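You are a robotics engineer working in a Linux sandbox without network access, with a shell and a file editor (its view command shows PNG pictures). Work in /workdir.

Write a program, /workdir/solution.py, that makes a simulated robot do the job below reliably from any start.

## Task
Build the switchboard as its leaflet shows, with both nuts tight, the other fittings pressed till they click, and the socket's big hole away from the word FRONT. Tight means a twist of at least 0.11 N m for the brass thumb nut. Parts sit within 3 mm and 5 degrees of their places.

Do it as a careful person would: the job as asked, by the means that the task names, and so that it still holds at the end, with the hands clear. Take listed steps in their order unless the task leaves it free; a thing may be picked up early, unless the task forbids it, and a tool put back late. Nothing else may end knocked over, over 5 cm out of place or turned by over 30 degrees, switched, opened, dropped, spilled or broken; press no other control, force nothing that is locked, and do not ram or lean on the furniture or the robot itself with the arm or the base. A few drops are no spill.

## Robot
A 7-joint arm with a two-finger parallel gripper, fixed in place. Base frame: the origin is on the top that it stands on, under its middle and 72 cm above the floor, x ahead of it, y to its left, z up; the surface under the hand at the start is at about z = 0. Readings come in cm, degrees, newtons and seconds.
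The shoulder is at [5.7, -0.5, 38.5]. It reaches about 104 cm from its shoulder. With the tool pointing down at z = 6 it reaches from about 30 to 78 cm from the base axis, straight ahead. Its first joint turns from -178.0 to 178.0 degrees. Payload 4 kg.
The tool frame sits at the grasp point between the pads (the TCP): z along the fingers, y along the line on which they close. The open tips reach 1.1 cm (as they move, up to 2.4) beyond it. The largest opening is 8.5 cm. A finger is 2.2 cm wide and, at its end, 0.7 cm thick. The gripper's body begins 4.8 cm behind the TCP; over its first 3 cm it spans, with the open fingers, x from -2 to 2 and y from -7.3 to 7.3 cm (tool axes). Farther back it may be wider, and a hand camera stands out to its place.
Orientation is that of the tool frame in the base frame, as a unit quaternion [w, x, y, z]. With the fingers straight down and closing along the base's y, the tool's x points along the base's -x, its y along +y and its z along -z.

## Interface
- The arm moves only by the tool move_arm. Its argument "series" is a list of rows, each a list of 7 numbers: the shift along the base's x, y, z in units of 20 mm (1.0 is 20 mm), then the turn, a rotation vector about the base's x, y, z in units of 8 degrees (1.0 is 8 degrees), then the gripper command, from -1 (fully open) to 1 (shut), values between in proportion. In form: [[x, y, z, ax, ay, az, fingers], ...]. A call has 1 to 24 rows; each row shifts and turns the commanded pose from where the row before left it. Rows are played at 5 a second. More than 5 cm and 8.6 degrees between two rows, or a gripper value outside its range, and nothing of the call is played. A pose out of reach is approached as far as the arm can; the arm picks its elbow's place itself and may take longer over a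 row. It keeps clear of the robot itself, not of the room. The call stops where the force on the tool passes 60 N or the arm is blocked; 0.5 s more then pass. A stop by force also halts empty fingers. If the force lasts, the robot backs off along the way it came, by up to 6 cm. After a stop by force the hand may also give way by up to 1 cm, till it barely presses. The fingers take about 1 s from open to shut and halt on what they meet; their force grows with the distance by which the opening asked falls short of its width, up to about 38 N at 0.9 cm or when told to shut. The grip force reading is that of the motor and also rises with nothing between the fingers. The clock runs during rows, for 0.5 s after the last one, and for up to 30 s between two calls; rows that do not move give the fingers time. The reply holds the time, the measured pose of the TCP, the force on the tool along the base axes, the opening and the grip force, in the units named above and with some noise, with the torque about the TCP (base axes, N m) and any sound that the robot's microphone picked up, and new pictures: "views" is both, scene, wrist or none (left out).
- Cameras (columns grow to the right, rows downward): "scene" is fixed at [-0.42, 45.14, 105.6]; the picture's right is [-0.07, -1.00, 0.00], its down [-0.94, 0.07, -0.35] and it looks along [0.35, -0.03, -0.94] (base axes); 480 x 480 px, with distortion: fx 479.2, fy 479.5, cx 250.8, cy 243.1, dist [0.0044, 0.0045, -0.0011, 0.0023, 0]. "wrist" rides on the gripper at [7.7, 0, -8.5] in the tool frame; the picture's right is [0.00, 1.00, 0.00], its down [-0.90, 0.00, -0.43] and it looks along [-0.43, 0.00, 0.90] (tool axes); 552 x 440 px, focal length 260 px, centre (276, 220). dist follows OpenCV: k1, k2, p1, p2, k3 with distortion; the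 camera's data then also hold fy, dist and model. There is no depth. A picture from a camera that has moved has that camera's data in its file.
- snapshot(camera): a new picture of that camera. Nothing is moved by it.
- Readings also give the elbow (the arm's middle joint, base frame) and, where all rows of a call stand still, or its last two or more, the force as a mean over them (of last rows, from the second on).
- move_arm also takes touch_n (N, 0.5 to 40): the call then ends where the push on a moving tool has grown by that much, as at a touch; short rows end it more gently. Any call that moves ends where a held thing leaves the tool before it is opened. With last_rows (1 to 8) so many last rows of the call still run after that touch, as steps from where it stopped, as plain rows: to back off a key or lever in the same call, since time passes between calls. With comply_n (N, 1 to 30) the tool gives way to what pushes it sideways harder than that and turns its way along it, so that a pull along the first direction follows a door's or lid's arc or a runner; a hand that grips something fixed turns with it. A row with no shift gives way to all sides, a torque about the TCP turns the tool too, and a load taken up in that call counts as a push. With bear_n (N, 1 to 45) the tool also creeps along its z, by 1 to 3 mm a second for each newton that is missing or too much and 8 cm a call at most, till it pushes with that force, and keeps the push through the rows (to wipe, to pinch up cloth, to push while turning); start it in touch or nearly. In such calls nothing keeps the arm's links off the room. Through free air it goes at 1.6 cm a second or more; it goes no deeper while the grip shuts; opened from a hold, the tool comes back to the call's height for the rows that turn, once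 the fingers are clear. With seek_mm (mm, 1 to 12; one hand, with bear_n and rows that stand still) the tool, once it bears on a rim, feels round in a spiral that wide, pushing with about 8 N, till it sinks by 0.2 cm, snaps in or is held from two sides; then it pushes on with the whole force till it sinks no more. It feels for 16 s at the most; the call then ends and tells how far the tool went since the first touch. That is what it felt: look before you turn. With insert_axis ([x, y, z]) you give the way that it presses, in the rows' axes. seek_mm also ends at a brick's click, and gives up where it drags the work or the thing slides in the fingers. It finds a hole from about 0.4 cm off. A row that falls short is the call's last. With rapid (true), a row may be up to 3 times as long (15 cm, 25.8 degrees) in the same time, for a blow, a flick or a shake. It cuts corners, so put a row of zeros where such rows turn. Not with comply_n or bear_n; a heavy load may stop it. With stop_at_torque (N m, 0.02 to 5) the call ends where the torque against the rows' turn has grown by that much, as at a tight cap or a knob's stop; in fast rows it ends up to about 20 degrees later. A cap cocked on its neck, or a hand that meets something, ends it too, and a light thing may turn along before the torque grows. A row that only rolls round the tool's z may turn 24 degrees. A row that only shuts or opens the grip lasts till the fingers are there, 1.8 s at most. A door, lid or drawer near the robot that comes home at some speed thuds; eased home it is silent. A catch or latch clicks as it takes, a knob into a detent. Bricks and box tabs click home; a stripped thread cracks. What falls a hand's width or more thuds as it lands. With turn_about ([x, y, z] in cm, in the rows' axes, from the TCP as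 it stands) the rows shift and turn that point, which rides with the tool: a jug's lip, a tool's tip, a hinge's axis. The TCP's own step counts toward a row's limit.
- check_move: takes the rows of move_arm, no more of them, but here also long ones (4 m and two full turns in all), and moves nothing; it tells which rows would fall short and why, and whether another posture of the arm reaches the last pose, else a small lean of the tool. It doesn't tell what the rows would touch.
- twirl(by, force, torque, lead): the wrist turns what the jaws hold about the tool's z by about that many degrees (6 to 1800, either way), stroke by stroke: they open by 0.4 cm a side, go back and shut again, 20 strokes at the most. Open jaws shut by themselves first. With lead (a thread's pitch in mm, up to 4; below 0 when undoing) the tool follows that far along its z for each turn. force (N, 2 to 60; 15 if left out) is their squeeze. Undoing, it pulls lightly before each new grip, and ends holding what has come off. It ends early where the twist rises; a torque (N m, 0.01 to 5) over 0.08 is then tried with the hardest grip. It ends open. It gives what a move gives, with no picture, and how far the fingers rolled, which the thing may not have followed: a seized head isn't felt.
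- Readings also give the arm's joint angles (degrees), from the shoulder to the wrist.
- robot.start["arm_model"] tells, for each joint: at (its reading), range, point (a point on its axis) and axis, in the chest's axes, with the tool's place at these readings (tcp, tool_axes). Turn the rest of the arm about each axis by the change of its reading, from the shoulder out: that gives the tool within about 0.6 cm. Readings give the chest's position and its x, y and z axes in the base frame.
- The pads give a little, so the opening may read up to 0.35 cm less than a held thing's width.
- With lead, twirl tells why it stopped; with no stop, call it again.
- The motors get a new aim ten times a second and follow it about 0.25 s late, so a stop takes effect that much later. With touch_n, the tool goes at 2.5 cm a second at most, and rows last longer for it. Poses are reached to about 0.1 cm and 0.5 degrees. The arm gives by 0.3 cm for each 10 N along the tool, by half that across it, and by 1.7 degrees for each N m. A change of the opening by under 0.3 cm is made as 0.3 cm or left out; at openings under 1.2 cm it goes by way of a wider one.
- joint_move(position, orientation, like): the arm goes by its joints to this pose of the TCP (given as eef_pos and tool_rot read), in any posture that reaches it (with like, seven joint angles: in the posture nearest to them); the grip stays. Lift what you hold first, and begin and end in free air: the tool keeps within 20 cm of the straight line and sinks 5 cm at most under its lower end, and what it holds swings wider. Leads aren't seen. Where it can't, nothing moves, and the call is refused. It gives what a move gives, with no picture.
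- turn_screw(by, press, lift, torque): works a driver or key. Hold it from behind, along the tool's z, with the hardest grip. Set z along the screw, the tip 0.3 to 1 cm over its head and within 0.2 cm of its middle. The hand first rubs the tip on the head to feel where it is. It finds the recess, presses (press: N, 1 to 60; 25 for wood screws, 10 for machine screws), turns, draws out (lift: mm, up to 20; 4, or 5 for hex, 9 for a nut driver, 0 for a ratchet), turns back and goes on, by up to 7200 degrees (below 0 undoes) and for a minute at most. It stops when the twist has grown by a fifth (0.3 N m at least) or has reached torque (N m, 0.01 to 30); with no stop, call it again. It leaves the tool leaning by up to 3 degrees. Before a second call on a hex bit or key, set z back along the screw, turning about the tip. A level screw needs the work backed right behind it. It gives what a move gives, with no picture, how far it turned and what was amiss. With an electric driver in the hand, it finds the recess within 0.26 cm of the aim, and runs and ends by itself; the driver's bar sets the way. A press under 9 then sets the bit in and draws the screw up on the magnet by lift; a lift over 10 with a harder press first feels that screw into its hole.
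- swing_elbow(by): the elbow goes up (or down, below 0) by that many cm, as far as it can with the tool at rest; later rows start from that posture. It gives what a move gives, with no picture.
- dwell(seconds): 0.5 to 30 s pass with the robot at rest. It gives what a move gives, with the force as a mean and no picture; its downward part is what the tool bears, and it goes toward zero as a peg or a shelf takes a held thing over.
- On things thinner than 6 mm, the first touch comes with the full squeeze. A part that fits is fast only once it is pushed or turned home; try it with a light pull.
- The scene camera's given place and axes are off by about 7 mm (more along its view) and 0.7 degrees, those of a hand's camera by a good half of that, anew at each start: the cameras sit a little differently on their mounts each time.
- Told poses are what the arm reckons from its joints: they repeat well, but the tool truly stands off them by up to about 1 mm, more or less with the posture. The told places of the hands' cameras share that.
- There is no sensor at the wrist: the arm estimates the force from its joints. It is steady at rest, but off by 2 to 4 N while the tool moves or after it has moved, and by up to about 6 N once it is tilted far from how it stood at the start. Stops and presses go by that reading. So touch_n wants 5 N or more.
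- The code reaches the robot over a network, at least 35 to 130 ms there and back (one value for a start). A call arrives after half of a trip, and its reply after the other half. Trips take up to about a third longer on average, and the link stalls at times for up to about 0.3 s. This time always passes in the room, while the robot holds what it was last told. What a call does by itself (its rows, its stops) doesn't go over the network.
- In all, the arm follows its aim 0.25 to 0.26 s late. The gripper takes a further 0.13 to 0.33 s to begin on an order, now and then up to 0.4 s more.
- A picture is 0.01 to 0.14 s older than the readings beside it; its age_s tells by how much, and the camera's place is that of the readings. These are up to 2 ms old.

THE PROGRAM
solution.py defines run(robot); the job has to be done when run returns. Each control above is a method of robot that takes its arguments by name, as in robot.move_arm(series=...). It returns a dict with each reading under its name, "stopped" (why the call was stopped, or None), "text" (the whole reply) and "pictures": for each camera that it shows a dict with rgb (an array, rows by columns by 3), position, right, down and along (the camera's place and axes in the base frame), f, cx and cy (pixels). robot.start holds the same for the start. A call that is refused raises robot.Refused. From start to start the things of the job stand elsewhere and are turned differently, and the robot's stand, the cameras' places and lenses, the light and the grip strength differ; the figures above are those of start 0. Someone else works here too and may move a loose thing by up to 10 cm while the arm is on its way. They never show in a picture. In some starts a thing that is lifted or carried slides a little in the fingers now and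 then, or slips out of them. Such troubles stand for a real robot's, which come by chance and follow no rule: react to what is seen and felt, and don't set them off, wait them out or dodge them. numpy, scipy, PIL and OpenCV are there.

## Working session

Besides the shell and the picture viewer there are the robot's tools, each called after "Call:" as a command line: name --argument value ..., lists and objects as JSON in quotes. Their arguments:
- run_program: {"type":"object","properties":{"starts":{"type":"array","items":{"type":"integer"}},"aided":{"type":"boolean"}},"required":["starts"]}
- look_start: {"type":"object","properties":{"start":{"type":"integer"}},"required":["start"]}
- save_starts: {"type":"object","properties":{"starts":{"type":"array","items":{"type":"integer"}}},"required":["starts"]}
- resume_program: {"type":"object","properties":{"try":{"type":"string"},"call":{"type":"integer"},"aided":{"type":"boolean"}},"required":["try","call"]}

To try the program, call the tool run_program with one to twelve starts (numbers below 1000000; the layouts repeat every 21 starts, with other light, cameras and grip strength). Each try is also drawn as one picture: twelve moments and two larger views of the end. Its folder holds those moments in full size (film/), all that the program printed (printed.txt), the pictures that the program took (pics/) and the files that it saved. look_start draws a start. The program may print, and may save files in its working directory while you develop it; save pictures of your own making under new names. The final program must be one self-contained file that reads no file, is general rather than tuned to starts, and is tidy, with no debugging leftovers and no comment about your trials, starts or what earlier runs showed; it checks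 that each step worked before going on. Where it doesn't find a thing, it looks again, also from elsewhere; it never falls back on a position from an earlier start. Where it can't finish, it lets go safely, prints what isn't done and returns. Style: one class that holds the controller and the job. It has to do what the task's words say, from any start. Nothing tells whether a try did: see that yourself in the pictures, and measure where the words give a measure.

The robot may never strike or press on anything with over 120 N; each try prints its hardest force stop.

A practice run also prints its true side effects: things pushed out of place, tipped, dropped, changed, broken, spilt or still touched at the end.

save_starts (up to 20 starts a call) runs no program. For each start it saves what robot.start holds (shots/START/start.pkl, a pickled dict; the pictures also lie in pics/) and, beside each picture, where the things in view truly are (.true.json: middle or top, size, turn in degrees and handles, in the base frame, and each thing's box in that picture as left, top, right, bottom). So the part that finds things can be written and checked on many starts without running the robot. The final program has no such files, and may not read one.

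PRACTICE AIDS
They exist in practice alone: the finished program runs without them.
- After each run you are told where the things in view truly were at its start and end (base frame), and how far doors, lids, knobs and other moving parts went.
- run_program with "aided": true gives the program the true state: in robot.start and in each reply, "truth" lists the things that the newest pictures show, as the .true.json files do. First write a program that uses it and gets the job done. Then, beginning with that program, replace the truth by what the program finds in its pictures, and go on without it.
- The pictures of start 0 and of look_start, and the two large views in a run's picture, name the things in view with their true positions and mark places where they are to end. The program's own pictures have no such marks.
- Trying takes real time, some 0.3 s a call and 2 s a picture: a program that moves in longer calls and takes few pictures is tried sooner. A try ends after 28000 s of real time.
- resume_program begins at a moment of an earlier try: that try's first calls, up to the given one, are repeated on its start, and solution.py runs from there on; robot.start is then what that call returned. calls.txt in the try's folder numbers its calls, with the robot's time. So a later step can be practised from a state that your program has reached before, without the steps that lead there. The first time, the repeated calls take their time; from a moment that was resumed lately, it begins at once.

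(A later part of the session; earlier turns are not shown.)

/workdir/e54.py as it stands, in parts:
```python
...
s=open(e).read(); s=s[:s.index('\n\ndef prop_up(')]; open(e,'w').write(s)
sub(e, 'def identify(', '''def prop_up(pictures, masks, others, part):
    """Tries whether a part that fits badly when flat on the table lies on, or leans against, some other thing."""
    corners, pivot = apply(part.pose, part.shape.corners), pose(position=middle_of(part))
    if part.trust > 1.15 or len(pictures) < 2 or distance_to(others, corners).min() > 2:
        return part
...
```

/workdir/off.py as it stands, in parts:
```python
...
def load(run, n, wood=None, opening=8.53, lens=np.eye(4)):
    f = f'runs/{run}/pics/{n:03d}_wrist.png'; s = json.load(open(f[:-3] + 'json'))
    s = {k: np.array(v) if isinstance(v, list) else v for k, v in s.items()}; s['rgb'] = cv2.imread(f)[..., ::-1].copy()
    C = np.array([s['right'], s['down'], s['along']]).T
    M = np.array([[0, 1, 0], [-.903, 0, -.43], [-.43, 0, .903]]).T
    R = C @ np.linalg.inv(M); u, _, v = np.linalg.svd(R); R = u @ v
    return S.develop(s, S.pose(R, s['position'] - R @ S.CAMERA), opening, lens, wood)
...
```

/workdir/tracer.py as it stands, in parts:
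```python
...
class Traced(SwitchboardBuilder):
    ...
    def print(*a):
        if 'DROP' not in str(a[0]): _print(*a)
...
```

Call:
run_program --starts '[191,192,193,194,195,196,197,198,199,200,201,202]' --aided false

```text
start 191: the program ran to its end; ended at 1093 s after 388 calls; force stops 0; side effects: none; picture: runs/041_start191/film.png
truly, at the start (base frame, cm): switchboard base middle [29.7, 32.5, 3.7], turned -89.0 degrees; grid frame middle [15.8, 30.6, 0.4], turned -102.0 degrees; terminal block middle [33.5, 60.7, 0.8], turned 175.0 degrees; brass thumb nut middle [24.6, 59.5, 0.5], turned -93.0 degrees; brass thumb nut middle [33.6, 2.7, 0.5], turned 40.0 degrees; rocker module middle [15.1, 62.0, 1.1], turned -56.0 degrees; rocker module middle [33.0, 75.2, 1.1], turned 49.0 degrees; rocker module middle [51.0, 7.3, 1.1], turned 25.0 degrees; fan regulator module middle [11.9, 73.1, 2.3], turned 11.0 degrees; red indicator module middle [40.1, 9.7, 1.1], turned 39.0 degrees; socket module middle [17.9, 50.9, 1.8], turned 142.0 degrees; black charger module middle [25.1, 65.3, 1.1], turned -90.0 degrees; cover plate middle [41.6, 28.8, 0.7], turned -90.0 degrees
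truly, at the end (base frame, cm): switchboard base middle [29.7, 32.5, 3.7], turned -89.0 degrees; grid frame middle [29.7, 32.5, 6.0], turned -88.0 degrees; rocker module middle [29.5, 39.6, 6.2], turned -88.0 degrees; rocker module middle [29.6, 37.2, 6.2], turned 92.0 degrees; rocker module middle [29.4, 41.9, 6.2], turned -88.0 degrees; fan regulator module middle [29.7, 33.7, 6.5], turned -88.0 degrees; red indicator module middle [29.8, 30.2, 6.1], turned -88.0 degrees; socket module middle [29.9, 26.6, 6.0], turned -88.0 degrees; black charger module middle [30.0, 23.1, 6.0], turned -88.0 degrees; cover plate middle [29.7, 32.5, 7.1], turned -88.0 degrees; regulator knob middle [29.7, 33.7, 8.6], turned -66.0 degrees; switchboard leaflet middle [56.7, 40.4, 13.3], turned -88.0 degrees
The switchboard is built.

start 192: the program ran to its end; ended at 1087 s after 379 calls; force stops 0; side effects: none; picture: runs/041_start192/film.png
truly, at the start (base frame, cm): switchboard base middle [30.2, 28.1, 3.7], turned -90.0 degrees; grid frame middle [18.2, 28.4, 0.4], turned -85.0 degrees; terminal block middle [28.8, 75.6, 0.8], turned -150.0 degrees; brass thumb nut middle [32.0, 47.3, 0.5], turned 43.0 degrees; brass thumb nut middle [18.0, 9.3, 0.5], turned -58.0 degrees; rocker module middle [13.4, 69.2, 1.1], turned 38.0 degrees; rocker module middle [15.4, 48.8, 1.1], turned 73.0 degrees; rocker module middle [30.3, 5.5, 1.1], turned -99.0 degrees; fan regulator module middle [22.1, 60.5, 2.3], turned -80.0 degrees; red indicator module middle [37.0, 8.0, 1.1], turned -84.0 degrees; socket module middle [36.5, 60.2, 1.8], turned -97.0 degrees; black charger module middle [31.6, 52.9, 1.1], turned 81.0 degrees; cover plate middle [40.5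, 32.4, 0.7], turned -90.0 degrees; regulator knob middle [29.7, 66.1, 0.8], turned -108.0 degrees
truly, at the end (base frame, cm): switchboard base middle [30.1, 28.0, 3.7], turned -90.0 degrees; grid frame middle [30.0, 28.0, 6.0], turned -90.0 degrees; rocker module middle [30.0, 32.7, 6.2], turned -89.0 degrees; rocker module middle [30.0, 35.1, 6.2], turned -90.0 degrees; rocker module middle [30.0, 37.4, 6.2], turned -90.0 degrees; fan regulator module middle [30.0, 29.2, 6.5], turned -90.0 degrees; red indicator module middle [30.0, 25.7, 6.1], turned -90.0 degrees; socket module middle [30.1, 22.2, 6.0], turned -90.0 degrees; black charger module middle [30.1, 18.6, 6.0], turned -90.0 degrees; cover plate middle [30.0, 28.0, 7.1], turned -90.0 degrees; regulator knob middle [30.0, 29.2, 8.6], turned -138.0 degrees; switchboard leaflet middle [55.6, 38.7, 13.3], turned -92.0 degrees; steel thumb nut middle [34.8, -1.5, 0.5], turned -90.0 degrees; steel thumb nut middle [28.8, -1.5, 0.5], turned -90.0 degrees
Setback: the indicator slipped out of the fingers.
The switchboard is built.

start 193: the program ran to its end; ended at 1124 s after 388 calls; force stops 0; side effects: none; picture: runs/041_start193/film.png
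truly, at the start (base frame, cm): switchboard base middle [30.3, 25.0, 3.7], turned -90.0 degrees; grid frame middle [20.1, 25.2, 0.4], turned -87.0 degrees; terminal block middle [38.3, 55.9, 0.8], turned -68.0 degrees; brass thumb nut middle [26.8, 46.4, 0.5], turned -20.0 degrees; brass thumb nut middle [30.2, 4.9, 0.5], turned 171.0 degrees; rocker module middle [21.0, 47.8, 1.1], turned 34.0 degrees; rocker module middle [23.7, 72.2, 1.1], turned -38.0 degrees; rocker module middle [52.4, 5.2, 1.1], turned -97.0 degrees; fan regulator module middle [47.4, 59.4, 2.3], turned 67.0 degrees; red indicator module middle [41.5, 10.8, 1.1], turned 74.0 degrees; socket module middle [19.1, 57.6, 1.8], turned 124.0 degrees; black charger module middle [14.9, 67.7, 1.1], turned 29.0 degrees; cover plate middle [39.8, 32.0, 0.7], turned -87.0 degrees; regulator knob middle [10.7, 32.4, 0.8], turned -99.0 degrees
truly, at the end (base frame, cm): switchboard base middle [30.1, 24.9, 3.7], turned -90.0 degrees; grid frame middle [30.1, 24.9, 6.0], turned -90.0 degrees; rocker module middle [30.2, 34.3, 6.2], turned -90.0 degrees; rocker module middle [30.1, 31.9, 6.2], turned -90.0 degrees; rocker module middle [30.1, 29.6, 6.2], turned -91.0 degrees; fan regulator module middle [30.1, 26.0, 6.5], turned 90.0 degrees; red indicator module middle [30.1, 22.5, 6.1], turned -90.0 degrees; socket module middle [30.1, 19.0, 6.0], turned -91.0 degrees; black charger module middle [30.0, 15.5, 6.0], turned -91.0 degrees; cover plate middle [30.1, 24.9, 7.1], turned -91.0 degrees; regulator knob middle [30.1, 26.0, 8.6], turned -131.0 degrees; switchboard leaflet middle [58.2, 32.1, 13.3], turned -90.0 degrees
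Setback: the terminal slipped out of the fingers.
The switchboard is built.

start 194: the program ran to its end; ended at 1059 s after 379 calls; force stops 0; side effects: none; picture: runs/041_start194/film.png
truly, at the start (base frame, cm): switchboard base middle [30.3, 40.0, 3.7], turned -90.0 degrees; grid frame middle [20.7, 42.8, 0.4], turned -90.0 degrees; terminal block middle [39.7, 57.9, 0.8], turned -126.0 degrees; brass thumb nut middle [11.2, 51.8, 0.5], turned 169.0 degrees; brass thumb nut middle [10.9, 27.3, 0.5], turned -76.0 degrees; rocker module middle [19.9, 64.8, 1.1], turned 78.0 degrees; rocker module middle [15.4, 73.6, 1.1], turned 92.0 degrees; rocker module middle [40.0, 11.0, 1.1], turned 168.0 degrees; fan regulator module middle [7.9, 41.2, 2.3], turned -150.0 degrees; red indicator module middle [32.8, 16.9, 1.1], turned -134.0 degrees; socket module middle [34.7, 76.2, 1.8], turned -118.0 degrees; black charger module middle [30.9, 68.3, 1.1], turned -164.0 degrees; cover plate middle [43.2, 35.2, 0.7], turned -89.0 degrees; regulator knob middle [20.3, 81.2, 0.8], turned 85.0 degrees
truly, at the end (base frame, cm): switchboard base middle [30.4, 40.0, 3.7], turned -90.0 degrees; grid frame middle [30.5, 40.1, 6.0], turned -89.0 degrees; rocker module middle [30.4, 44.8, 6.2], turned 91.0 degrees; rocker module middle [30.4, 47.1, 6.2], turned 91.0 degrees; rocker module middle [30.4, 49.5, 6.2], turned -89.0 degrees; fan regulator module middle [30.4, 41.2, 6.5], turned -89.0 degrees; red indicator module middle [30.5, 37.7, 6.1], turned -89.0 degrees; socket module middle [30.5, 34.2, 6.0], turned -89.0 degrees; black charger module middle [30.5, 30.7, 6.0], turned -89.0 degrees; cover plate middle [30.5, 40.1, 7.1],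 turned -90.0 degrees; regulator knob middle [30.4, 41.2, 8.6], turned 58.0 degrees; switchboard leaflet middle [57.9, 51.5, 13.3], turned -90.0 degrees; steel thumb nut middle [28.8, 8.5, 0.5], turned -90.0 degrees; steel thumb nut middle [34.8, 8.5, 0.5], turned -90.0 degrees; shaft sleeve middle [30.8, 2.5, 1.7], turned -90.0 degrees; dust washer middle [22.3, 3.5, 0.6], turned -90.0 degrees
The switchboard is built.

start 195: the program ran to its end; ended at 1759 s after 452 calls; force stops 0; side effects: none; picture: runs/041_start195/film.png
truly, at the start (base frame, cm): switchboard base middle [26.0, 28.6, 3.7], turned -93.0 degrees; grid frame middle [14.0, 26.7, 0.4], turned -90.0 degrees; terminal block middle [3.1, 56.3, 0.8], turned 2.0 degrees; brass thumb nut middle [10.0, 45.2, 0.5], turned -76.0 degrees; brass thumb nut middle [19.9, 4.2, 0.5], turned -17.0 degrees; rocker module middle [23.4, 62.1, 1.1], turned -165.0 degrees; rocker module middle [31.6, 72.9, 1.1], turned 179.0 degrees; rocker module middle [51.9, 13.9, 1.1], turned -18.0 degrees; fan regulator module middle [25.8, 54.2, 2.3], turned 160.0 degrees; red indicator module middle [31.9, 8.6, 1.1], turned -84.0 degrees; socket module middle [33.0, 56.7, 1.8], turned -96.0 degrees; black charger module middle [5.1, 37.6, 1.1], turned -134.0 degrees; cover plate middle [35.8, 30.0, 0.7], turned -90.0 degrees; regulator knob middle [25.2, 68.9, 0.8], turned -60.0 degrees; ball top middle [33.8, -7.2, 1.6], turned -90.0 degrees; arcade stick leaflet middle [53.1, -25.5, 13.3], turned -90.0 degrees
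truly, at the end (base frame, cm): switchboard base middle [26.0, 28.6, 3.7], turned -93.0 degrees; grid frame middle [26.0, 28.5, 6.0], turned -93.0 degrees; rocker module middle [26.4, 35.5, 6.2], turned -93.0 degrees; rocker module middle [26.3, 33.2, 6.2], turned 87.0 degrees; rocker module middle [26.5, 37.9, 6.2], turned -93.0 degrees; fan regulator module middle [26.1, 29.7, 6.5], turned 87.0 degrees; red indicator module middle [25.9, 26.2, 6.1], turned 86.0 degrees; socket module middle [25.7, 22.6, 6.0], turned -93.0 degrees; black charger module middle [25.6, 19.1, 6.0], turned -93.0 degrees; cover plate middle [26.0, 28.5, 7.1], turned -93.0 degrees; regulator knob middle [26.1, 29.7, 8.6], turned -93.0 degrees; switchboard leaflet middle [51.8, 47.2, 13.3], turned -86.0 degrees
Setback: the nut does not run down its stud.
Setback: there is no place to set the nut down.
Setback: there is no place to set the nut down.
The switchboard is built.

start 196: the program ran to its end; ended at 1094 s after 388 calls; force stops 0; side effects: none; picture: runs/041_start196/film.png
truly, at the start (base frame, cm): switchboard base middle [30.2, -25.7, 3.7], turned 178.0 degrees; grid frame middle [31.2, -15.5, 0.4], turned 179.0 degrees; terminal block middle [68.6, -38.9, 0.8], turned 50.0 degrees; brass thumb nut middle [57.1, -21.8, 0.5], turned 88.0 degrees; brass thumb nut middle [9.8, -15.5, 0.5], turned 153.0 degrees; rocker module middle [29.8, -2.5, 1.1], turned -25.0 degrees; rocker module middle [51.5, -28.4, 1.1], turned -122.0 degrees; rocker module middle [10.8, -36.4, 1.1], turned -156.0 degrees; fan regulator module middle [72.4, -15.2, 2.3], turned -52.0 degrees; red indicator module middle [4.6, -25.5, 1.1], turned -132.0 degrees; socket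 module middle [60.5, -11.0, 1.8], turned 62.0 degrees; black charger module middle [59.6, -36.3, 1.1], turned -173.0 degrees; cover plate middle [29.5, -36.9, 0.7], turned -177.0 degrees; regulator knob middle [62.9, -24.6, 0.8], turned -153.0 degrees; switchboard leaflet middle [39.3, -52.1, 13.3], turned -180.0 degrees; ball top middle [-7.2, -33.8, 1.6], turned -180.0 degrees
truly, at the end (base frame, cm): switchboard base middle [30.0, -25.6, 3.7], turned 178.0 degrees; grid frame middle [30.1, -25.6, 6.0], turned 178.0 degrees; rocker module middle [34.8, -25.7, 6.2], turned 178.0 degrees; rocker module middle [37.1, -25.8, 6.2], turned 179.0 degrees; rocker module middle [39.5, -25.8, 6.2], turned -1.0 degrees; fan regulator module middle [31.3, -25.6, 6.5], turned -1.0 degrees; red indicator module middle [27.7, -25.5, 6.1], turned -1.0 degrees; socket module middle [24.2, -25.4, 6.0], turned 179.0 degrees; black charger module middle [20.7, -25.3, 6.0], turned 179.0 degrees; cover plate middle [30.1, -25.6, 7.1], turned 178.0 degrees; regulator knob middle [31.3, -25.6, 8.6], turned 175.0 degrees; switchboard leaflet middle [39.3, -52.1, 13.3], turned -180.0 degrees
Setback: the nut slipped out of the fingers.
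Setback: the rocker slipped out of the fingers.
The switchboard is built.

start 197: the program ran to its end; ended at 1061 s after 368 calls; force stops 0; side effects: none; picture: runs/041_start197/film.png
truly, at the start (base frame, cm): switchboard base middle [30.5, 37.5, 3.7], turned -93.0 degrees; grid frame middle [16.6, 35.4, 0.4], turned -85.0 degrees; terminal block middle [20.6, 64.3, 0.8], turned -62.0 degrees; brass thumb nut middle [23.3, 57.0, 0.5], turned 17.0 degrees; brass thumb nut middle [24.0, 13.8, 0.5], turned -105.0 degrees; rocker module middle [22.2, 76.0, 1.1], turned 110.0 degrees; rocker module middle [30.7, 68.3, 1.1], turned -75.0 degrees; rocker module middle [37.1, 9.3, 1.1], turned -30.0 degrees; fan regulator module middle [40.0, 56.4, 2.3], turned -109.0 degrees; red indicator module middle [51.5, 12.6, 1.1], turned -63.0 degrees; socket module middle [39.0, 65.1, 1.8], turned -72.0 degrees; black charger module middle [16.9, 54.0, 1.1], turned -14.0 degrees; cover plate middle [41.5, 36.3, 0.7], turned -89.0 degrees; regulator knob middle [52.4, 70.2, 0.8], turned -18.0 degrees; switchboard leaflet middle [57.1, 40.2, 13.3], turned -88.0 degrees; steel thumb nut middle [34.8, 3.5, 0.5], turned -90.0 degrees
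truly, at the end (base frame, cm): switchboard base middle [30.6, 37.5, 3.7], turned -93.0 degrees; grid frame middle [30.6, 37.5, 6.0], turned -93.0 degrees; rocker module middle [30.9, 42.2, 6.2], turned 86.0 degrees; rocker module middle [31.0, 44.6, 6.2], turned -93.0 degrees; rocker module middle [31.2, 46.9, 6.2], turned 86.0 degrees; fan regulator module middle [30.7, 38.7, 6.5], turned -93.0 degrees; red indicator module middle [30.5, 35.2, 6.1], turned -93.0 degrees; socket module middle [30.3, 31.7, 6.0], turned -94.0 degrees; black charger module middle [30.1, 28.1, 6.0], turned -93.0 degrees; cover plate middle [30.6, 37.5, 7.1], turned -93.0 degrees; regulator knob middle [30.7, 38.7, 8.6], turned -24.0 degrees; switchboard leaflet middle [57.1, 40.2, 13.3], turned -88.0 degrees; steel thumb nut middle [28.8, 3.5, 0.5], turned -90.0 degrees; steel thumb nut middle [34.8, 3.5, 0.5], turned -90.0 degrees
The switchboard is built.

start 198: the program ran to its end; ended at 1014 s after 345 calls; force stops 0; side effects: none; picture: runs/041_start198/film.png
truly, at the start (base frame, cm): switchboard base middle [24.9, 38.4, 3.7], turned -89.0 degrees; grid frame middle [15.3, 35.0, 0.4], turned -90.0 degrees; terminal block middle [7.6, 29.4, 0.8], turned -140.0 degrees; brass thumb nut middle [24.2, 64.3, 0.5], turned -173.0 degrees; brass thumb nut middle [26.3, 18.3, 0.5], turned -33.0 degrees; rocker module middle [35.0, 84.7, 1.1], turned 30.0 degrees; rocker module middle [24.5, 75.0, 1.1], turned -1.0 degrees; rocker module middle [36.2, 14.3, 1.1], turned 71.0 degrees; fan regulator module middle [34.4, 62.6, 2.3], turned 80.0 degrees; red indicator module middle [38.2, 5.2, 1.1], turned 87.0 degrees; socket module middle [7.4, 65.1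, 1.8], turned -150.0 degrees; black charger module middle [5.8, 55.8, 1.1], turned 58.0 degrees; cover plate middle [37.7, 41.9, 0.7], turned -92.0 degrees; regulator knob middle [4.9, 43.2, 0.8], turned 174.0 degrees; switchboard leaflet middle [53.3, 35.2, 13.3], turned -90.0 degrees
truly, at the end (base frame, cm): switchboard base middle [24.8, 38.4, 3.7], turned -89.0 degrees; grid frame middle [24.8, 38.4, 6.0], turned -89.0 degrees; rocker module middle [24.7, 43.1, 6.2], turned 92.0 degrees; rocker module middle [24.7, 45.5, 6.2], turned -89.0 degrees; rocker module middle [24.6, 47.8, 6.2], turned -88.0 degrees; fan regulator module middle [24.8, 39.6, 6.5], turned 92.0 degrees; red indicator module middle [24.9, 36.1, 6.1], turned -89.0 degrees; socket module middle [25.0, 32.5, 6.0], turned -88.0 degrees; black charger module middle [25.1, 29.0, 6.0], turned -89.0 degrees; cover plate middle [24.8, 38.4, 7.1], turned -88.0 degrees; regulator knob middle [24.8, 39.6, 8.6], turned 144.0 degrees; switchboard leaflet middle [53.3, 35.2, 13.3], turned -90.0 degrees; steel thumb nut middle [23.8, 3.5, 0.5], turned -90.0 degrees; steel thumb nut middle [29.8, 3.5, 0.5], turned -90.0 degrees
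Setback: the fingers met something on the way to the grid.
The switchboard is built.

start 199: the program ran to its end; ended at 1080 s after 375 calls; force stops 0; side effects: none; picture: runs/041_start199/film.png
truly, at the start (base frame, cm): switchboard base middle [31.6, 25.3, 3.7], turned -88.0 degrees; grid frame middle [20.2, 28.2, 0.4], turned -90.0 degrees; terminal block middle [32.1, 68.7, 0.8], turned -77.0 degrees; brass thumb nut middle [23.1, 45.6, 0.5], turned -73.0 degrees; brass thumb nut middle [27.7, 4.2, 0.5], turned -75.0 degrees; rocker module middle [27.0, 65.2, 1.1], turned -84.0 degrees; rocker module middle [39.2, 56.4, 1.1], turned -50.0 degrees; rocker module middle [16.9, 8.9, 1.1], turned -43.0 degrees; fan regulator module middle [17.2, 46.3, 2.3], turned -90.0 degrees; red indicator module middle [43.8, 1.5, 1.1], turned -17.0 degrees; socket module middle [47.6, 59.6, 1.8], turned 141.0 degrees; black charger module middle [26.8, 52.5, 1.1], turned 75.0 degrees; cover plate middle [42.1, 28.2, 0.7], turned -88.0 degrees; regulator knob middle [42.1, 71.0, 0.8], turned -179.0 degrees; switchboard leaflet middle [56.9, 32.0, 13.3], turned -90.0 degrees
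truly, at the end (base frame, cm): switchboard base middle [31.5, 25.3, 3.7], turned -88.0 degrees; grid frame middle [31.5, 25.4, 6.0], turned -88.0 degrees; rocker module middle [31.3, 30.1, 6.2], turned -88.0 degrees; rocker module middle [31.2, 32.5, 6.2], turned -88.0 degrees; rocker module middle [31.1, 34.8, 6.2], turned -87.0 degrees; fan regulator module middle [31.5, 26.6, 6.5], turned -87.0 degrees; red indicator module middle [31.6, 23.1, 6.1], turned -87.0 degrees; socket module middle [31.7, 19.6, 6.0], turned -87.0 degrees; black charger module middle [31.9, 16.0, 6.0], turned -87.0 degrees; cover plate middle [31.5, 25.4, 7.1], turned -88.0 degrees; regulator knob middle [31.5, 26.6, 8.6], turned 124.0 degrees; switchboard leaflet middle [56.9, 32.0, 13.3], turned -90.0 degrees
The switchboard is built.

start 200: the program ran to its end; ended at 1085 s after 391 calls; force stops 0; side effects: none; picture: runs/041_start200/film.png
truly, at the start (base frame, cm): switchboard base middle [30.2, 35.1, 3.7], turned -87.0 degrees; grid frame middle [19.8, 33.9, 0.4], turned -93.0 degrees; terminal block middle [11.3, 54.0, 0.8], turned -177.0 degrees; brass thumb nut middle [22.5, 54.9, 0.5], turned 176.0 degrees; brass thumb nut middle [13.2, 22.7, 0.5], turned -95.0 degrees; rocker module middle [16.5, 61.0, 1.1], turned 0.0 degrees; rocker module middle [13.8, 73.8, 1.1], turned -80.0 degrees; rocker module middle [32.9, 13.9, 1.1], turned 44.0 degrees; fan regulator module middle [42.5, 75.8, 2.3], turned 60.0 degrees; red indicator module middle [48.6, 10.1, 1.1], turned 71.0 degrees; socket module middle [39.6, 62.1, 1.8], turned -49.0 degrees; black charger module middle [31.9, 59.0, 1.1], turned -100.0 degrees; cover plate middle [40.9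, 32.7, 0.7], turned -92.0 degrees; regulator knob middle [13.0, 37.9, 0.8], turned 105.0 degrees
truly, at the end (base frame, cm): switchboard base middle [30.1, 35.1, 3.7], turned -87.0 degrees; grid frame middle [30.1, 35.0, 6.0], turned -87.0 degrees; rocker module middle [29.8, 42.0, 6.2], turned -88.0 degrees; rocker module middle [29.9, 39.7, 6.2], turned -87.0 degrees; rocker module middle [29.7, 44.4, 6.2], turned -87.0 degrees; fan regulator module middle [30.1, 36.2, 6.5], turned 93.0 degrees; red indicator module middle [30.2, 32.6, 6.1], turned -88.0 degrees; socket module middle [30.4, 29.1, 6.0], turned -87.0 degrees; black charger module middle [30.5, 25.6, 6.0], turned -88.0 degrees; cover plate middle [30.1, 35.0, 7.1], turned -87.0 degrees; regulator knob middle [30.1, 36.2, 8.6], turned 78.0 degrees; switchboard leaflet middle [57.5, 46.4, 13.3], turned -90.0 degrees; steel thumb nut middle [28.8, 3.5, 0.5], turned -90.0 degrees; steel thumb nut middle [34.8, 3.5, 0.5], turned -90.0 degrees
The switchboard is built.

start 201: the program ran to its end; ended at 2153 s after 804 calls; force stops 0; side effects: none; picture: runs/041_start201/film.png
truly, at the start (base frame, cm): switchboard base middle [30.5, 3.7, 3.7], turned -88.0 degrees; grid frame middle [20.5, 6.1, 0.4], turned -94.0 degrees; terminal block middle [17.5, 28.2, 0.8], turned 5.0 degrees; brass thumb nut middle [30.5, 24.4, 0.5], turned -90.0 degrees; brass thumb nut middle [16.8, -15.3, 0.5], turned -99.0 degrees; rocker module middle [19.9, 35.5, 1.1], turned -63.0 degrees; rocker module middle [35.4, 47.7, 1.1], turned 108.0 degrees; rocker module middle [39.6, -17.6, 1.1], turned -158.0 degrees; fan regulator module middle [8.3, 34.9, 2.3], turned -111.0 degrees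; socket module middle [51.0, 39.3, 1.8], turned 127.0 degrees; black charger module middle [45.7, 50.3, 1.1], turned 111.0 degrees; cover plate middle [40.2, 6.9, 0.7], turned -89.0 degrees; regulator knob middle [25.2, 23.9, 0.8], turned -62.0 degrees; switchboard leaflet middle [56.3, 5.9, 13.3], turned -92.0 degrees; ball top middle [38.8, -32.2, 1.6], turned -90.0 degrees
truly, at the end (base frame, cm): switchboard base middle [30.6, 3.7, 3.7], turned -88.0 degrees; grid frame middle [30.5, 3.7, 6.0], turned -88.0 degrees; rocker module middle [30.2, 10.7, 6.2], turned -88.0 degrees; rocker module middle [30.3, 8.4, 6.2], turned -88.0 degrees; rocker module middle [30.2, 13.1, 6.2], turned -88.0 degrees; fan regulator module middle [30.5, 4.8, 6.5], turned -88.0 degrees; red indicator module middle [30.6, 1.3, 6.1], turned 92.0 degrees; socket module middle [30.7, -2.2, 6.0], turned -88.0 degrees; black charger module middle [30.8, -5.7, 6.0], turned 92.0 degrees; cover plate middle [30.5, 3.7, 7.1], turned -88.0 degrees; regulator knob middle [30.5, 4.8, 8.6], turned -121.0 degrees; switchboard leaflet middle [56.3, 5.9, 13.3], turned -92.0 degrees
Setback: the indicator could not be taken.
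Setback: the indicator could not be taken.
Setback: the indicator could not be lined up.
Setback: the indicator could not be lined up.
The switchboard is built.

start 202: the program ran to its end; ended at 1105 s after 393 calls; force stops 0; side effects: none; picture: runs/041_start202/film.png
truly, at the start (base frame, cm): switchboard base middle [27.8, 32.0, 3.7], turned -82.0 degrees; grid frame middle [8.1, 41.2, 0.4], turned 53.0 degrees; terminal block middle [40.9, 63.1, 0.8], turned 12.0 degrees; brass thumb nut middle [25.7, 52.1, 0.5], turned -108.0 degrees; brass thumb nut middle [16.1, 18.7, 0.5], turned -57.0 degrees; rocker module middle [23.9, 58.2, 1.1], turned 28.0 degrees; rocker module middle [31.3, 54.4, 1.1], turned -85.0 degrees; rocker module middle [48.6, 7.3, 1.1], turned -121.0 degrees; fan regulator module middle [40.1, 50.9, 2.3], turned -107.0 degrees; red indicator module middle [32.9, 4.8, 1.1], turned 113.0 degrees; socket module middle [20.3, 69.9, 1.8], turned 101.0 degrees; black charger module middle [25.1, 76.7, 1.1], turned 1.0 degrees; cover plate middle [40.3, 31.5, 0.7], turned -88.0 degrees; regulator knob middle [51.1, 69.1, 0.8], turned 124.0 degrees
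truly, at the end (base frame, cm): switchboard base middle [27.7, 32.0, 3.7], turned -82.0 degrees; grid frame middle [27.7, 32.0, 6.0], turned -82.0 degrees; rocker module middle [27.0, 36.7, 6.2], turned -82.0 degrees; rocker module middle [26.7, 39.0, 6.2], turned -82.0 degrees; rocker module middle [26.4, 41.3, 6.2], turned -82.0 degrees; fan regulator module middle [27.5, 33.2, 6.5], turned -82.0 degrees; red indicator module middle [28.0, 29.7, 6.1], turned -82.0 degrees; socket module middle [28.5, 26.2, 6.0], turned -82.0 degrees; black charger module middle [29.0, 22.7, 6.0], turned -82.0 degrees; cover plate middle [27.7, 32.0, 7.1], turned -82.0 degrees; regulator knob middle [27.5, 33.2, 8.6], turned 133.0 degrees; switchboard leaflet middle [56.3, 38.0, 13.3], turned -88.0 degrees
Setback: the nut slipped out of the fingers.
The switchboard is built.
```

```bash
cd /workdir; ls runs/041_start195; ls runs/041_start195/pics | wc -l; head -5 runs/041_start195/calls.txt | cut -c1-300; for s in 191 192 193 194 195 196 197 198 199 200 201 202; do echo -n "$s twirls: "; grep -c twirl runs/041_start$s/calls.txt; done; grep -n twirl runs/041_start195/calls.txt | cut -c1-220
```

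```text
calls.txt
film
film.png
pics
printed.txt
solution.py
94
1 0.9 s move_arm
2 6.4 s move_arm
3 7.6 s move_arm
4 10.2 s move_arm
5 12.9 s move_arm
191 twirls: 10
192 twirls: 10
193 twirls: 10
194 twirls: 10
195 twirls: 14
196 twirls: 10
197 twirls: 10
198 twirls: 10
199 twirls: 10
200 twirls: 10
201 twirls: 10
202 twirls: 10
67:67 173.9 s twirl
69:69 209.0 s twirl
71:71 254.3 s twirl
73:73 290.5 s twirl
75:75 331.9 s twirl
108:108 421.4 s twirl
110:110 465.7 s twirl
111:111 496.3 s twirl
113:113 535.2 s twirl
167:167 1111.8 s twirl
169:169 1157.2 s twirl
171:171 1194.0 s twirl
173:173 1240.7 s twirl
175:175 1284.3 s twirl
```

View /workdir/runs/041_start201/film.png

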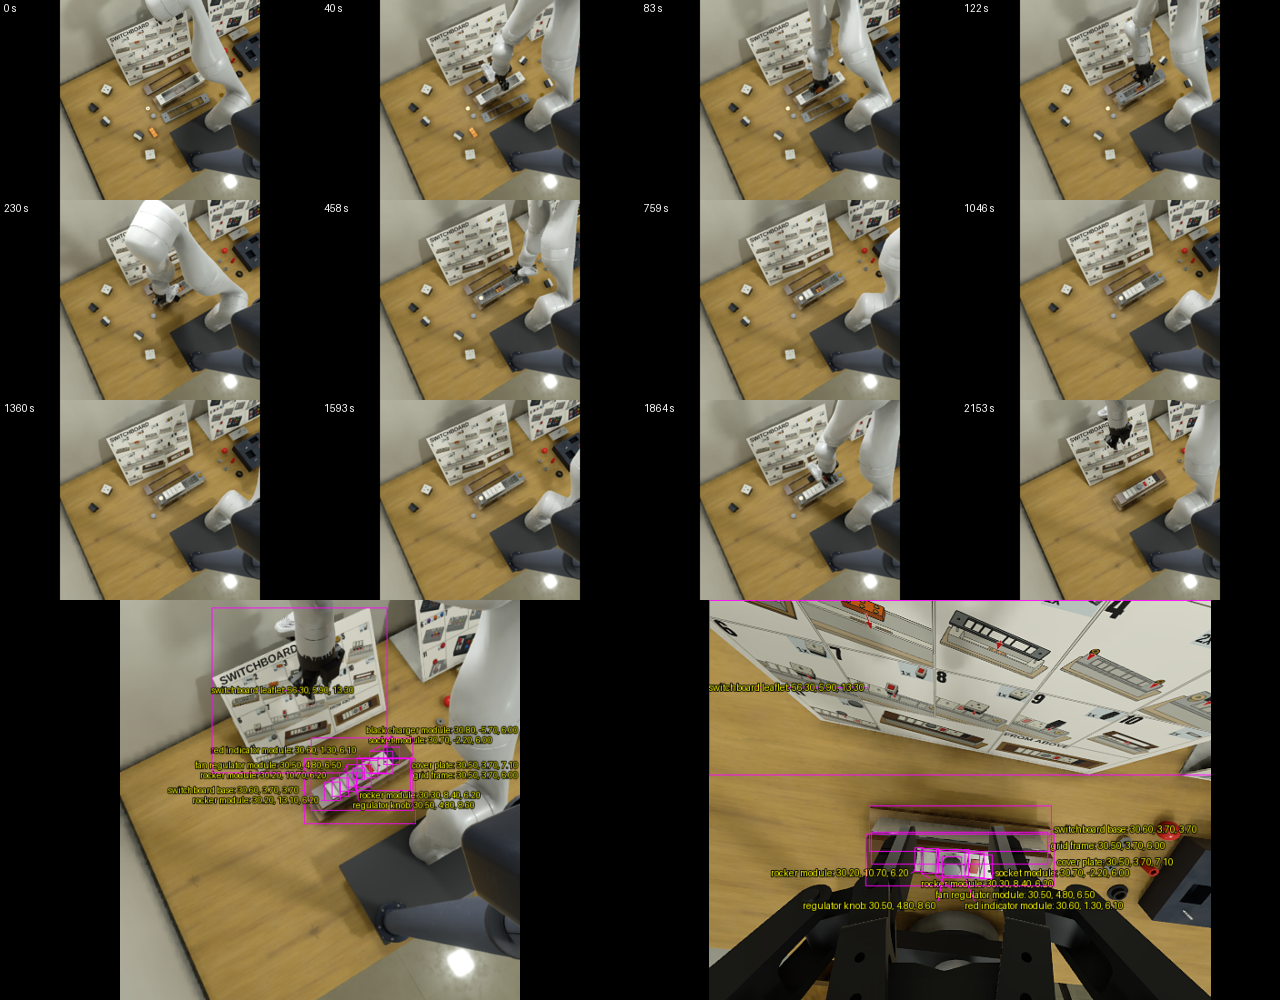

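View /workdir/runs/041_start195/film.png

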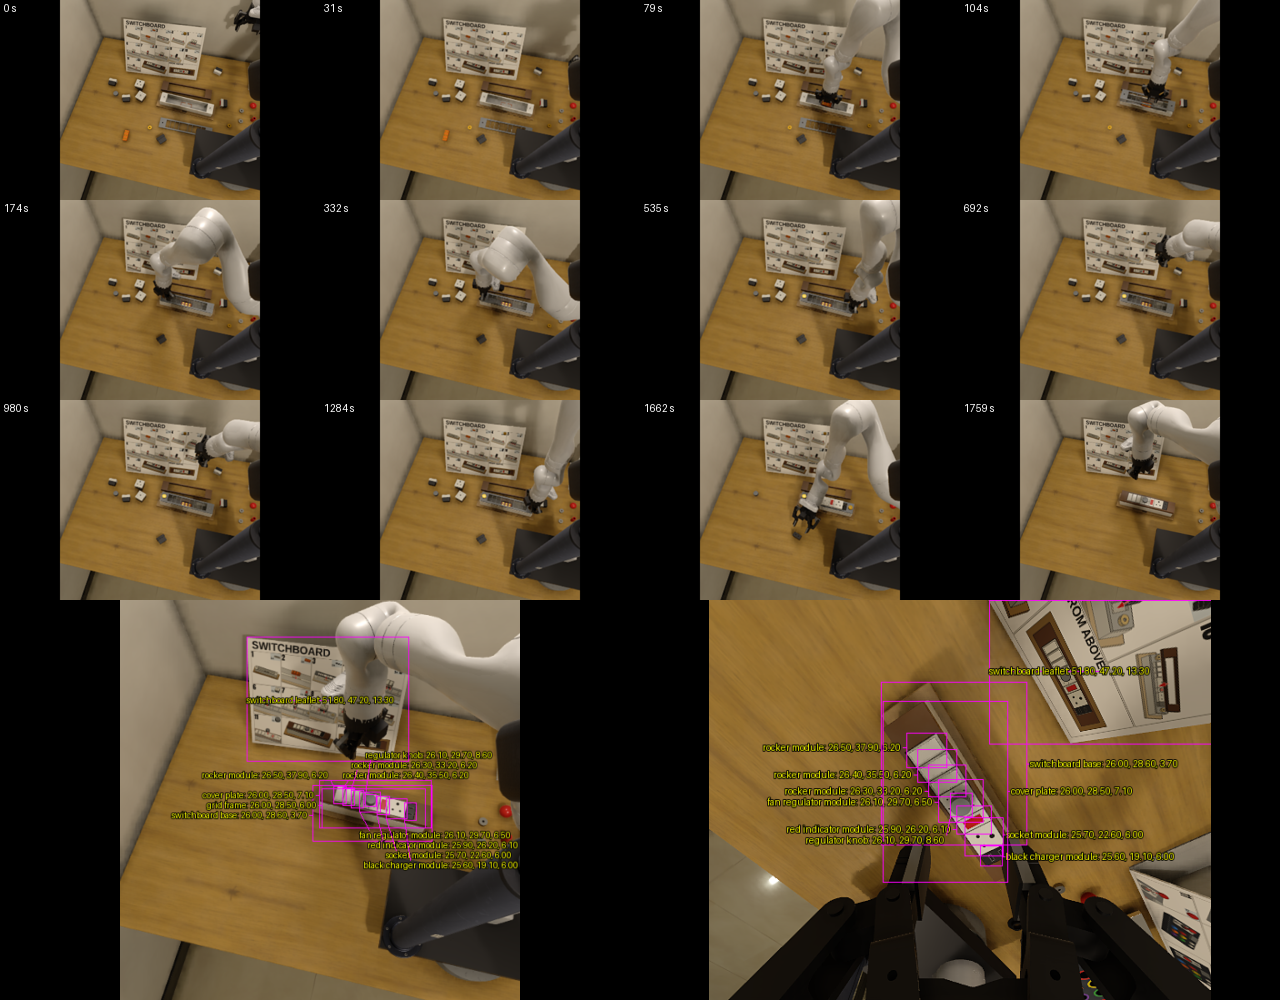

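```bash
cd /workdir; ls runs/041_start201/pics | head -8; ls runs/041_start201/pics/*.png | wc -l; cat runs/041_start201/pics/$(ls runs/041_start201/pics | grep json | sed -n 40p) | head -30; cat mont.py; cat pw.py | head -30
```

```text
000_scene.json
000_scene.png
000_wrist.json
000_wrist.png
002_wrist.json
002_wrist.png
004_wrist.json
004_wrist.png
250
{"position": [-1.39, -34.98, 27.93], "right": [-0.4997, 0.8662, -0.0025], "down": [0.7811, 0.4519, 0.4311], "along": [0.3745, 0.2134, -0.9023], "f": 259.5, "cx": 276.0, "cy": 220.0, "age_s": 0.026}import sys,cv2,numpy as np
# mont.py out cols scale rot files...
out,cols,sc,ro=sys.argv[1],int(sys.argv[2]),float(sys.argv[3]),int(sys.argv[4])
ims=[]
import glob
fs=[]
for f in sys.argv[5:]:
    a,_,c=f.partition(':'); fs+=[g+_+c for g in sorted(glob.glob(a))]
for f in fs:
    crop=None
    if ':' in f: f,c=f.split(':'); crop=list(map(int,c.split(',')))
    im=cv2.imread(f)
    if crop: im=im[crop[1]:crop[3],crop[0]:crop[2]]
    if ro: im=im[::-1,::-1]
    im=cv2.resize(im,None,fx=sc,fy=sc,interpolation=cv2.INTER_CUBIC if sc>=1 else cv2.INTER_AREA)
    cv2.putText(im,f.split('/')[-1][:-4],(3,12),0,0.4,(0,255,255),1)
    ims.append(im)
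h=max(i.shape[0] for i in ims); w=max(i.shape[1] for i in ims)
ims=[cv2.copyMakeBorder(i,0,h-i.shape[0],0,w-i.shape[1],0) for i in ims]
while len(ims)%cols: ims.append(ims[0]*0)
cv2.imwrite(out,np.vstack([np.hstack(ims[i:i+cols]) for i in range(0,len(ims),cols)]))
"""pw.py RUN x y z from to [half]: crops round a point from a run's pictures (no trace needed)"""
import sys, glob, os, json, numpy as np, cv2
run = 'runs/' + sys.argv[1]; p = np.array(sys.argv[2:5], float); lo, hi = map(int, sys.argv[5:7]); out = []
for f in sorted(glob.glob(run + '/pics/*_wrist.png'), key=lambda f: int(os.path.basename(f).split('_')[0])):
    n = int(os.path.basename(f).split('_')[0])
    if not lo <= n <= hi: continue
    s = json.load(open(f[:-3] + 'json'))
    d = p - s['position']; z = d @ s['along']; u, v = d @ s['right'] / z * s['f'] + s['cx'], d @ s['down'] / z * s['f'] + s['cy']
    if z > 0 and 0 < u < 552 and 0 < v < 440:
        h = 260 / z * (float(sys.argv[7]) if len(sys.argv) > 7 else 7)
        im = cv2.warpAffine(cv2.imread(f), np.array([[120 / h, 0, 120 - u * 120 / h], [0, 120 / h, 120 - v * 120 / h]]), (240, 240), flags=cv2.INTER_CUBIC)
        cv2.putText(im, f'{n} {z:.0f}', (3, 14), 0, .5, (0, 255, 0), 1); out.append(im)
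out = out[:15]; out += [np.zeros_like(out[0])] * (-len(out) % 5)
cv2.imwrite('v/pv.png', np.vstack([np.hstack(out[i:i + 5]) for i in range(0, len(out), 5)]))
```

```bash
cd /workdir; python3 - <<'EOF'
import glob,json,os,numpy as np
for f in sorted(glob.glob('runs/041_start201/pics/*_wrist.json')):
    n=int(os.path.basename(f)[:3]); s=json.load(open(f)); p=np.array(s['position']); a=np.array(s['along'])
    if 70<=n<=222 and (n<100 or n%4==0 or n>190): print(n,p.round(0),(p-a*p[2]/a[2])[:2].round(0),end=' | ')
EOF
python3 mont.py v/m.png 5 .5 1 runs/041_start201/pics/0{02,04,06,08,10,12,14,16}_wrist.png
```

```text
70 [41.  1. 17.] [24.  1.] | 81 [39. 29. 17.] [29. 24.] | 90 [38. 21. 18.] [27. 14.] | 124 [ 40. -13.  17.] [26. -6.] | 164 [47. -9. 16.] [ 40. -21.] | 180 [ 1. 53. 19.] [13. 49.] | 188 [30. 22. 21.] [30.  7.] | 198 [12. 50. 11.] [21. 34.] | 215 [14. 44. 18.] [26. 34.] | 
```

```bash
cd /workdir; awk '$2>700 && !a{print;a=1} $2>1864 && !b{print;b=1}' runs/041_start201/calls.txt; python3 - <<'EOF'
import glob,json,os,numpy as np
T={int(l.split()[0]):float(l.split()[1]) for l in open('runs/041_start201/calls.txt')}
for f in sorted(glob.glob('runs/041_start201/pics/*_wrist.json')):
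    n=int(os.path.basename(f)[:3]); s=json.load(open(f)); p=np.array(s['position']); a=np.array(s['along'])
    if n<30 or 680<T.get(n,0)<1900: print(n,int(T.get(n,0)),p.round(0).astype(int),(p-a*p[2]/a[2])[:2].round(0).astype(int),end=' | ')
EOF
```

```text
176 702.1 s swing_elbow
658 1864.8 s check_move
0 0 [50 -4 35] [67 -4] | 2 7 [ 46 -24  44] [ 51 -28] | 4 12 [53  6 44] [58  7] | 5 15 [38 34 44] [42 38] | 7 20 [10 47 44] [11 52] | 8 22 [ 9 36 41] [ 8 21] | 10 31 [31 26 41] [20 15] | 11 34 [42  5 41] [26  3] | 12 35 [ 37 -19  41] [ 23 -11] | 16 58 [37 -1 23] [37 10] | 20 64 [23  9 23] [33  3] | 23 71 [16 38 17] [17 27] | 180 710 [ 1 53 19] [13 49] | 188 725 [30 22 21] [30  7] | 198 745 [12 50 11] [21 34] | 215 785 [14 44 18] [26 34] | 224 804 [30 20 20] [30  2] | 234 821 [ 19 -35  15] [ 20 -22] | 251 853 [40 30  9] [34 51] | 266 888 [41 50 17] [25 50] | 274 912 [30 18 20] [30  0] | 284 934 [12 46 18] [ 7 32] | 292 957 [30 15 20] [30 -3] | 303 983 [ -1 -41  19] [  8 -33] | 305 990 [ -1 -35  28] [ 10 -28] | 307 993 [ 13 -35  28] [ 13 -22] | 310 1002 [ -2 -41  19] [  8 -33] | 312 1005 [ -1 -35  28] [ 10 -28] | 314 1013 [ 13 -35  28] [ 13 -22] | 316 1017 [ -2 -41  19] [  8 -33] | 318 1020 [ -1 -35  28] [ 10 -28] | 320 1028 [ 13 -35  28] [ 13 -22] | 322 1032 [ -2 -41  19] [  8 -33] | 324 1035 [ -1 -35  28] [ 10 -28] | 326 1043 [ 13 -35  28] [ 13 -22] | 329 1048 [ -2 -41  19] [  8 -33] | 331 1051 [ -1 -35  28] [ 10 -28] | 333 1059 [ 13 -35  28] [ 13 -22] | 335 1063 [ -2 -41  19] [  8 -33] | 337 1066 [ -1 -35  28] [ 10 -28] | 339 1074 [ 13 -35  28] [ 13 -22] | 341 1078 [ -2 -41  19] [  8 -33] | 343 1081 [ -1 -35  28] [ 10 -28] | 345 1089 [ 13 -35  28] [ 13 -22] | 347 1093 [ -1 -35  28] [  5 -23] | 349 1096 [ 13 -35  28] [ 13 -22] | 352 1105 [ -2 -41  19] [  8 -33] | 354 1108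 [ -1 -35  28] [ 10 -28] | 356 1116 [ 13 -35  28] [ 13 -22] | 358 1120 [ -2 -41  19] [  8 -33] | 360 1123 [ -1 -35  28] [ 10 -28] | 362 1131 [ 13 -35  28] [ 13 -22] | 364 1135 [ -2 -41  19] [  8 -33] | 366 1138 [ -1 -35  28] [ 10 -28] | 368 1146 [ 13 -35  28] [ 13 -22] | 370 1149 [ -2 -41  19] [  8 -33] | 374 1161 [ -1 -35  28] [ 10 -28] | 376 1164 [ 13 -35  28] [ 13 -22] | 378 1168 [ -2 -41  19] [  8 -33] | 380 1175 [ -1 -35  28] [ 10 -28] | 382 1179 [ 13 -35  28] [ 13 -22] | 384 1182 [ -2 -41  19] [  8 -33] | 386 1191 [ -1 -35  28] [ 10 -28] | 388 1194 [ 13 -35  28] [ 13 -22] | 390 1198 [ -2 -41  19] [  8 -33] | 392 1205 [ -1 -35  28] [ 10 -28] | 394 1209 [ 13 -35  28] [ 13 -22] | 397 1216 [ -1 -35  28] [  5 -24] | 399 1219 [ 13 -35  28] [ 13 -22] | 401 1226 [ -2 -41  19] [  8 -33] | 403 1230 [ -1 -35  28] [ 10 -28] | 405 1233 [ 13 -35  28] [ 13 -22] | 407 1241 [ -2 -41  19] [  8 -33] | 409 1245 [ -1 -35  28] [ 10 -28] | 411 1248 [ 13 -35  28] [ 13 -22] | 413 1257 [ -2 -41  19] [  8 -33] | 415 1261 [ -1 -35  28] [ 10 -28] | 417 1264 [ 13 -35  28] [ 13 -22] | 419 1272 [ -2 -41  19] [  8 -33] | 422 1279 [ -1 -35  28] [ 10 -28] | 424 1282 [ 13 -35  28] [ 13 -22] | 426 1291 [ -2 -41  19] [  8 -33] | 428 1294 [ -1 -35  28] [ 11 -28] | 430 1298 [ 13 -35  28] [ 13 -22] | 432 1306 [ -2 -41  19] [  8 -33] | 434 1309 [ -1 -35  28] [ 11 -28] | 436 1313 [ 13 -35  28] [ 13 -22] | 438 1321 [ -2 -41  19] [  8 -33] | 440 1324 [ -1 -35  28] [ 11 -28] | 442 1328 [ 13 -35  28] [ 13 -22] | 444 1335 [ -1 -35  28] [  6 -23] | 446 1337 [ 13 -35  28] [ 13 -22] | 449 1346 [ -2 -41  19] [  8 -33] | 451 1349 [ -1 -35  28] [ 11 -28] | 453 1356 [ 13 -35  28] [ 13 -22] | 455 1360 [ -2 -41  19] [  8 -33] | 457 1363 [ -1 -35  28] [ 11 -28] | 459 1370 [ 13 -35  28] [ 13 -22] | 461 1374 [ -2 -41  19] [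  8 -33] | 463 1378 [ -1 -35  28] [ 11 -28] | 465 1385 [ 13 -35  28] [ 13 -22] | 467 1389 [ -2 -41  19] [  8 -33] | 469 1392 [ -1 -35  28] [ 11 -28] | 471 1400 [ 13 -35  28] [ 13 -22] | 473 1404 [ -2 -41  19] [  8 -33] | 476 1410 [ -1 -35  28] [ 11 -28] | 478 1418 [ 13 -35  28] [ 13 -22] | 480 1422 [ -2 -41  19] [  8 -33] | 482 1425 [ -1 -35  28] [ 11 -28] | 484 1434 [ 13 -35  28] [ 13 -22] | 486 1437 [ -2 -41  19] [  8 -33] | 488 1440 [ -1 -35  28] [ 11 -28] | 490 1448 [ 13 -35  28] [ 13 -22] | 492 1451 [ -1 -35  28] [  6 -23] | 494 1459 [ 13 -35  28] [ 13 -22] | 496 1462 [ -1 -41  19] [  8 -33] | 498 1464 [ -1 -35  28] [ 11 -28] | 500 1472 [ 13 -35  28] [ 13 -22] | 502 1476 [ -1 -41  19] [  9 -33] | 505 1482 [ -1 -35  28] [ 11 -28] | 507 1490 [ 13 -35  28] [ 13 -22] | 509 1493 [ -1 -41  19] [  9 -33] | 511 1496 [ -1 -35  28] [ 11 -28] | 513 1504 [ 13 -35  28] [ 13 -21] | 515 1508 [ -1 -41  20] [  9 -33] | 517 1511 [ -1 -35  28] [ 11 -28] | 519 1519 [ 13 -35  28] [ 13 -22] | 521 1523 [ -1 -41  20] [  9 -33] | 523 1526 [ -1 -35  29] [ 11 -28] | 525 1535 [ 13 -35  28] [ 13 -21] | 527 1538 [ -1 -41  20] [  9 -33] | 529 1542 [ -1 -35  29] [ 11 -28] | 531 1550 [ 13 -35  29] [ 13 -21] | 533 1553 [ -1 -41  20] [  9 -33] | 536 1561 [ -1 -35  29] [ 11 -28] | 538 1563 [ 13 -35  29] [ 13 -21] | 540 1571 [ -1 -35  29] [  6 -23] | 542 1575 [ 13 -35  29] [ 13 -21] | 544 1578 [ -1 -41  20] [  9 -33] | 546 1586 [ -1 -35  29] [ 11 -28] | 549 1592 [ 13 -35  28] [ 13 -22] | 551 1596 [ -2 -41  19] [  8 -33] | 553 1603 [ -1 -35  28] [ 10 -28] | 555 1607 [ 13 -35  28] [ 13 -22] | 557 1610 [ -2 -41  19] [  8 -33] | 559 1618 [ -1 -35  28] [ 10 -28] | 561 1622 [ 13 -35  28] [ 13 -22] | 563 1625 [ -2 -41  19] [  8 -33] | 565 1634 [ -1 -35  28] [ 10 -28] | 567 1637 [ 13 -35  28] [ 13 -22] | 570 1645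 [ -2 -41  19] [  8 -33] | 572 1649 [ -1 -35  28] [ 10 -28] | 574 1652 [ 13 -35  28] [ 13 -22] | 576 1660 [ -2 -41  19] [  8 -33] | 578 1664 [ -1 -35  28] [ 10 -28] | 580 1668 [ 13 -35  28] [ 13 -22] | 582 1675 [ -2 -41  19] [  8 -33] | 584 1678 [ -1 -35  28] [ 10 -28] | 586 1685 [ 13 -35  28] [ 13 -22] | 588 1689 [ -1 -35  28] [  5 -23] | 590 1692 [ 13 -35  28] [ 13 -22] | 592 1700 [ -2 -41  19] [  8 -33] | 594 1704 [ -1 -35  28] [ 10 -28] | 596 1707 [ 13 -35  28] [ 13 -22] | 598 1715 [ -2 -41  19] [  8 -33] | 600 1719 [ -1 -35  28] [ 10 -28] | 603 1726 [ 13 -35  28] [ 13 -22] | 605 1733 [ -2 -41  19] [  8 -33] | 607 1737 [ -1 -35  28] [ 10 -28] | 609 1740 [ 13 -35  28] [ 13 -22] | 611 1749 [ -1 -41  19] [  8 -33] | 613 1752 [ -1 -35  28] [ 10 -28] | 615 1756 [ 13 -35  28] [ 13 -22] | 617 1764 [ -1 -41  19] [  8 -33] | 619 1767 [ -1 -35  28] [ 10 -28] | 621 1770 [ 13 -35  28] [ 13 -22] | 623 1779 [ -1 -41  19] [  8 -33] | 625 1783 [ -1 -35  28] [ 10 -28] | 627 1786 [ 13 -35  28] [ 13 -22] | 629 1793 [ -1 -41  19] [  8 -33] | 631 1795 [ -1 -35  28] [ 10 -28] | 633 1803 [ 13 -35  28] [ 13 -22] | 635 1807 [ -1 -35  28] [  6 -23] | 638 1814 [ 13 -35  28] [ 13 -22] | 640 1818 [ -1 -41  19] [  8 -33] | 642 1822 [ -1 -35  28] [ 10 -28] | 644 1829 [ 13 -35  28] [ 13 -22] | 646 1833 [ -1 -41  19] [  8 -33] | 648 1837 [ -1 -35  28] [ 11 -28] | 650 1840 [ 13 -35  28] [ 13 -22] | 652 1846 [ -1 -41  19] [  8 -33] | 654 1853 [ -1 -35  28] [ 11 -28] | 656 1860 [ 13 -35  29] [ 13 -22] | 658 1864 [ -1 -41  19] [  8 -33] | 660 1870 [ -1 -35  28] [ 11 -28] | 662 1873 [ 13 -35  29] [ 13 -22] | 664 1875 [ -1 -41  20] [  8 -33] | 666 1880 [ -1 -35  28] [ 11 -28] | 668 1881 [ 13 -35  29] [ 13 -22] | 670 1886 [ -1 -41  20] [  8 -33] | 672 1889 [ -1 -35  28] [ 11 -28] | 675 1897 [ 13 -35  28] [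 13 -22] | 
```

```bash
cd /workdir; ls runs/041_start201/pics/*_wrist.png | sed 's/.*\///; s/_wrist.png//' | tail -45 | tr '\n' ' '; python3 mont.py v/m.png 3 .8 1 runs/041_start201/pics/{303,305,307,002,012,234}_wrist.png
```

```text
658 660 662 664 666 668 670 672 675 677 679 681 683 685 687 689 691 693 695 697 699 707 708 709 710 711 719 721 734 741 742 743 744 745 753 761 773 781 793 806 816 826 833 844 851 
```

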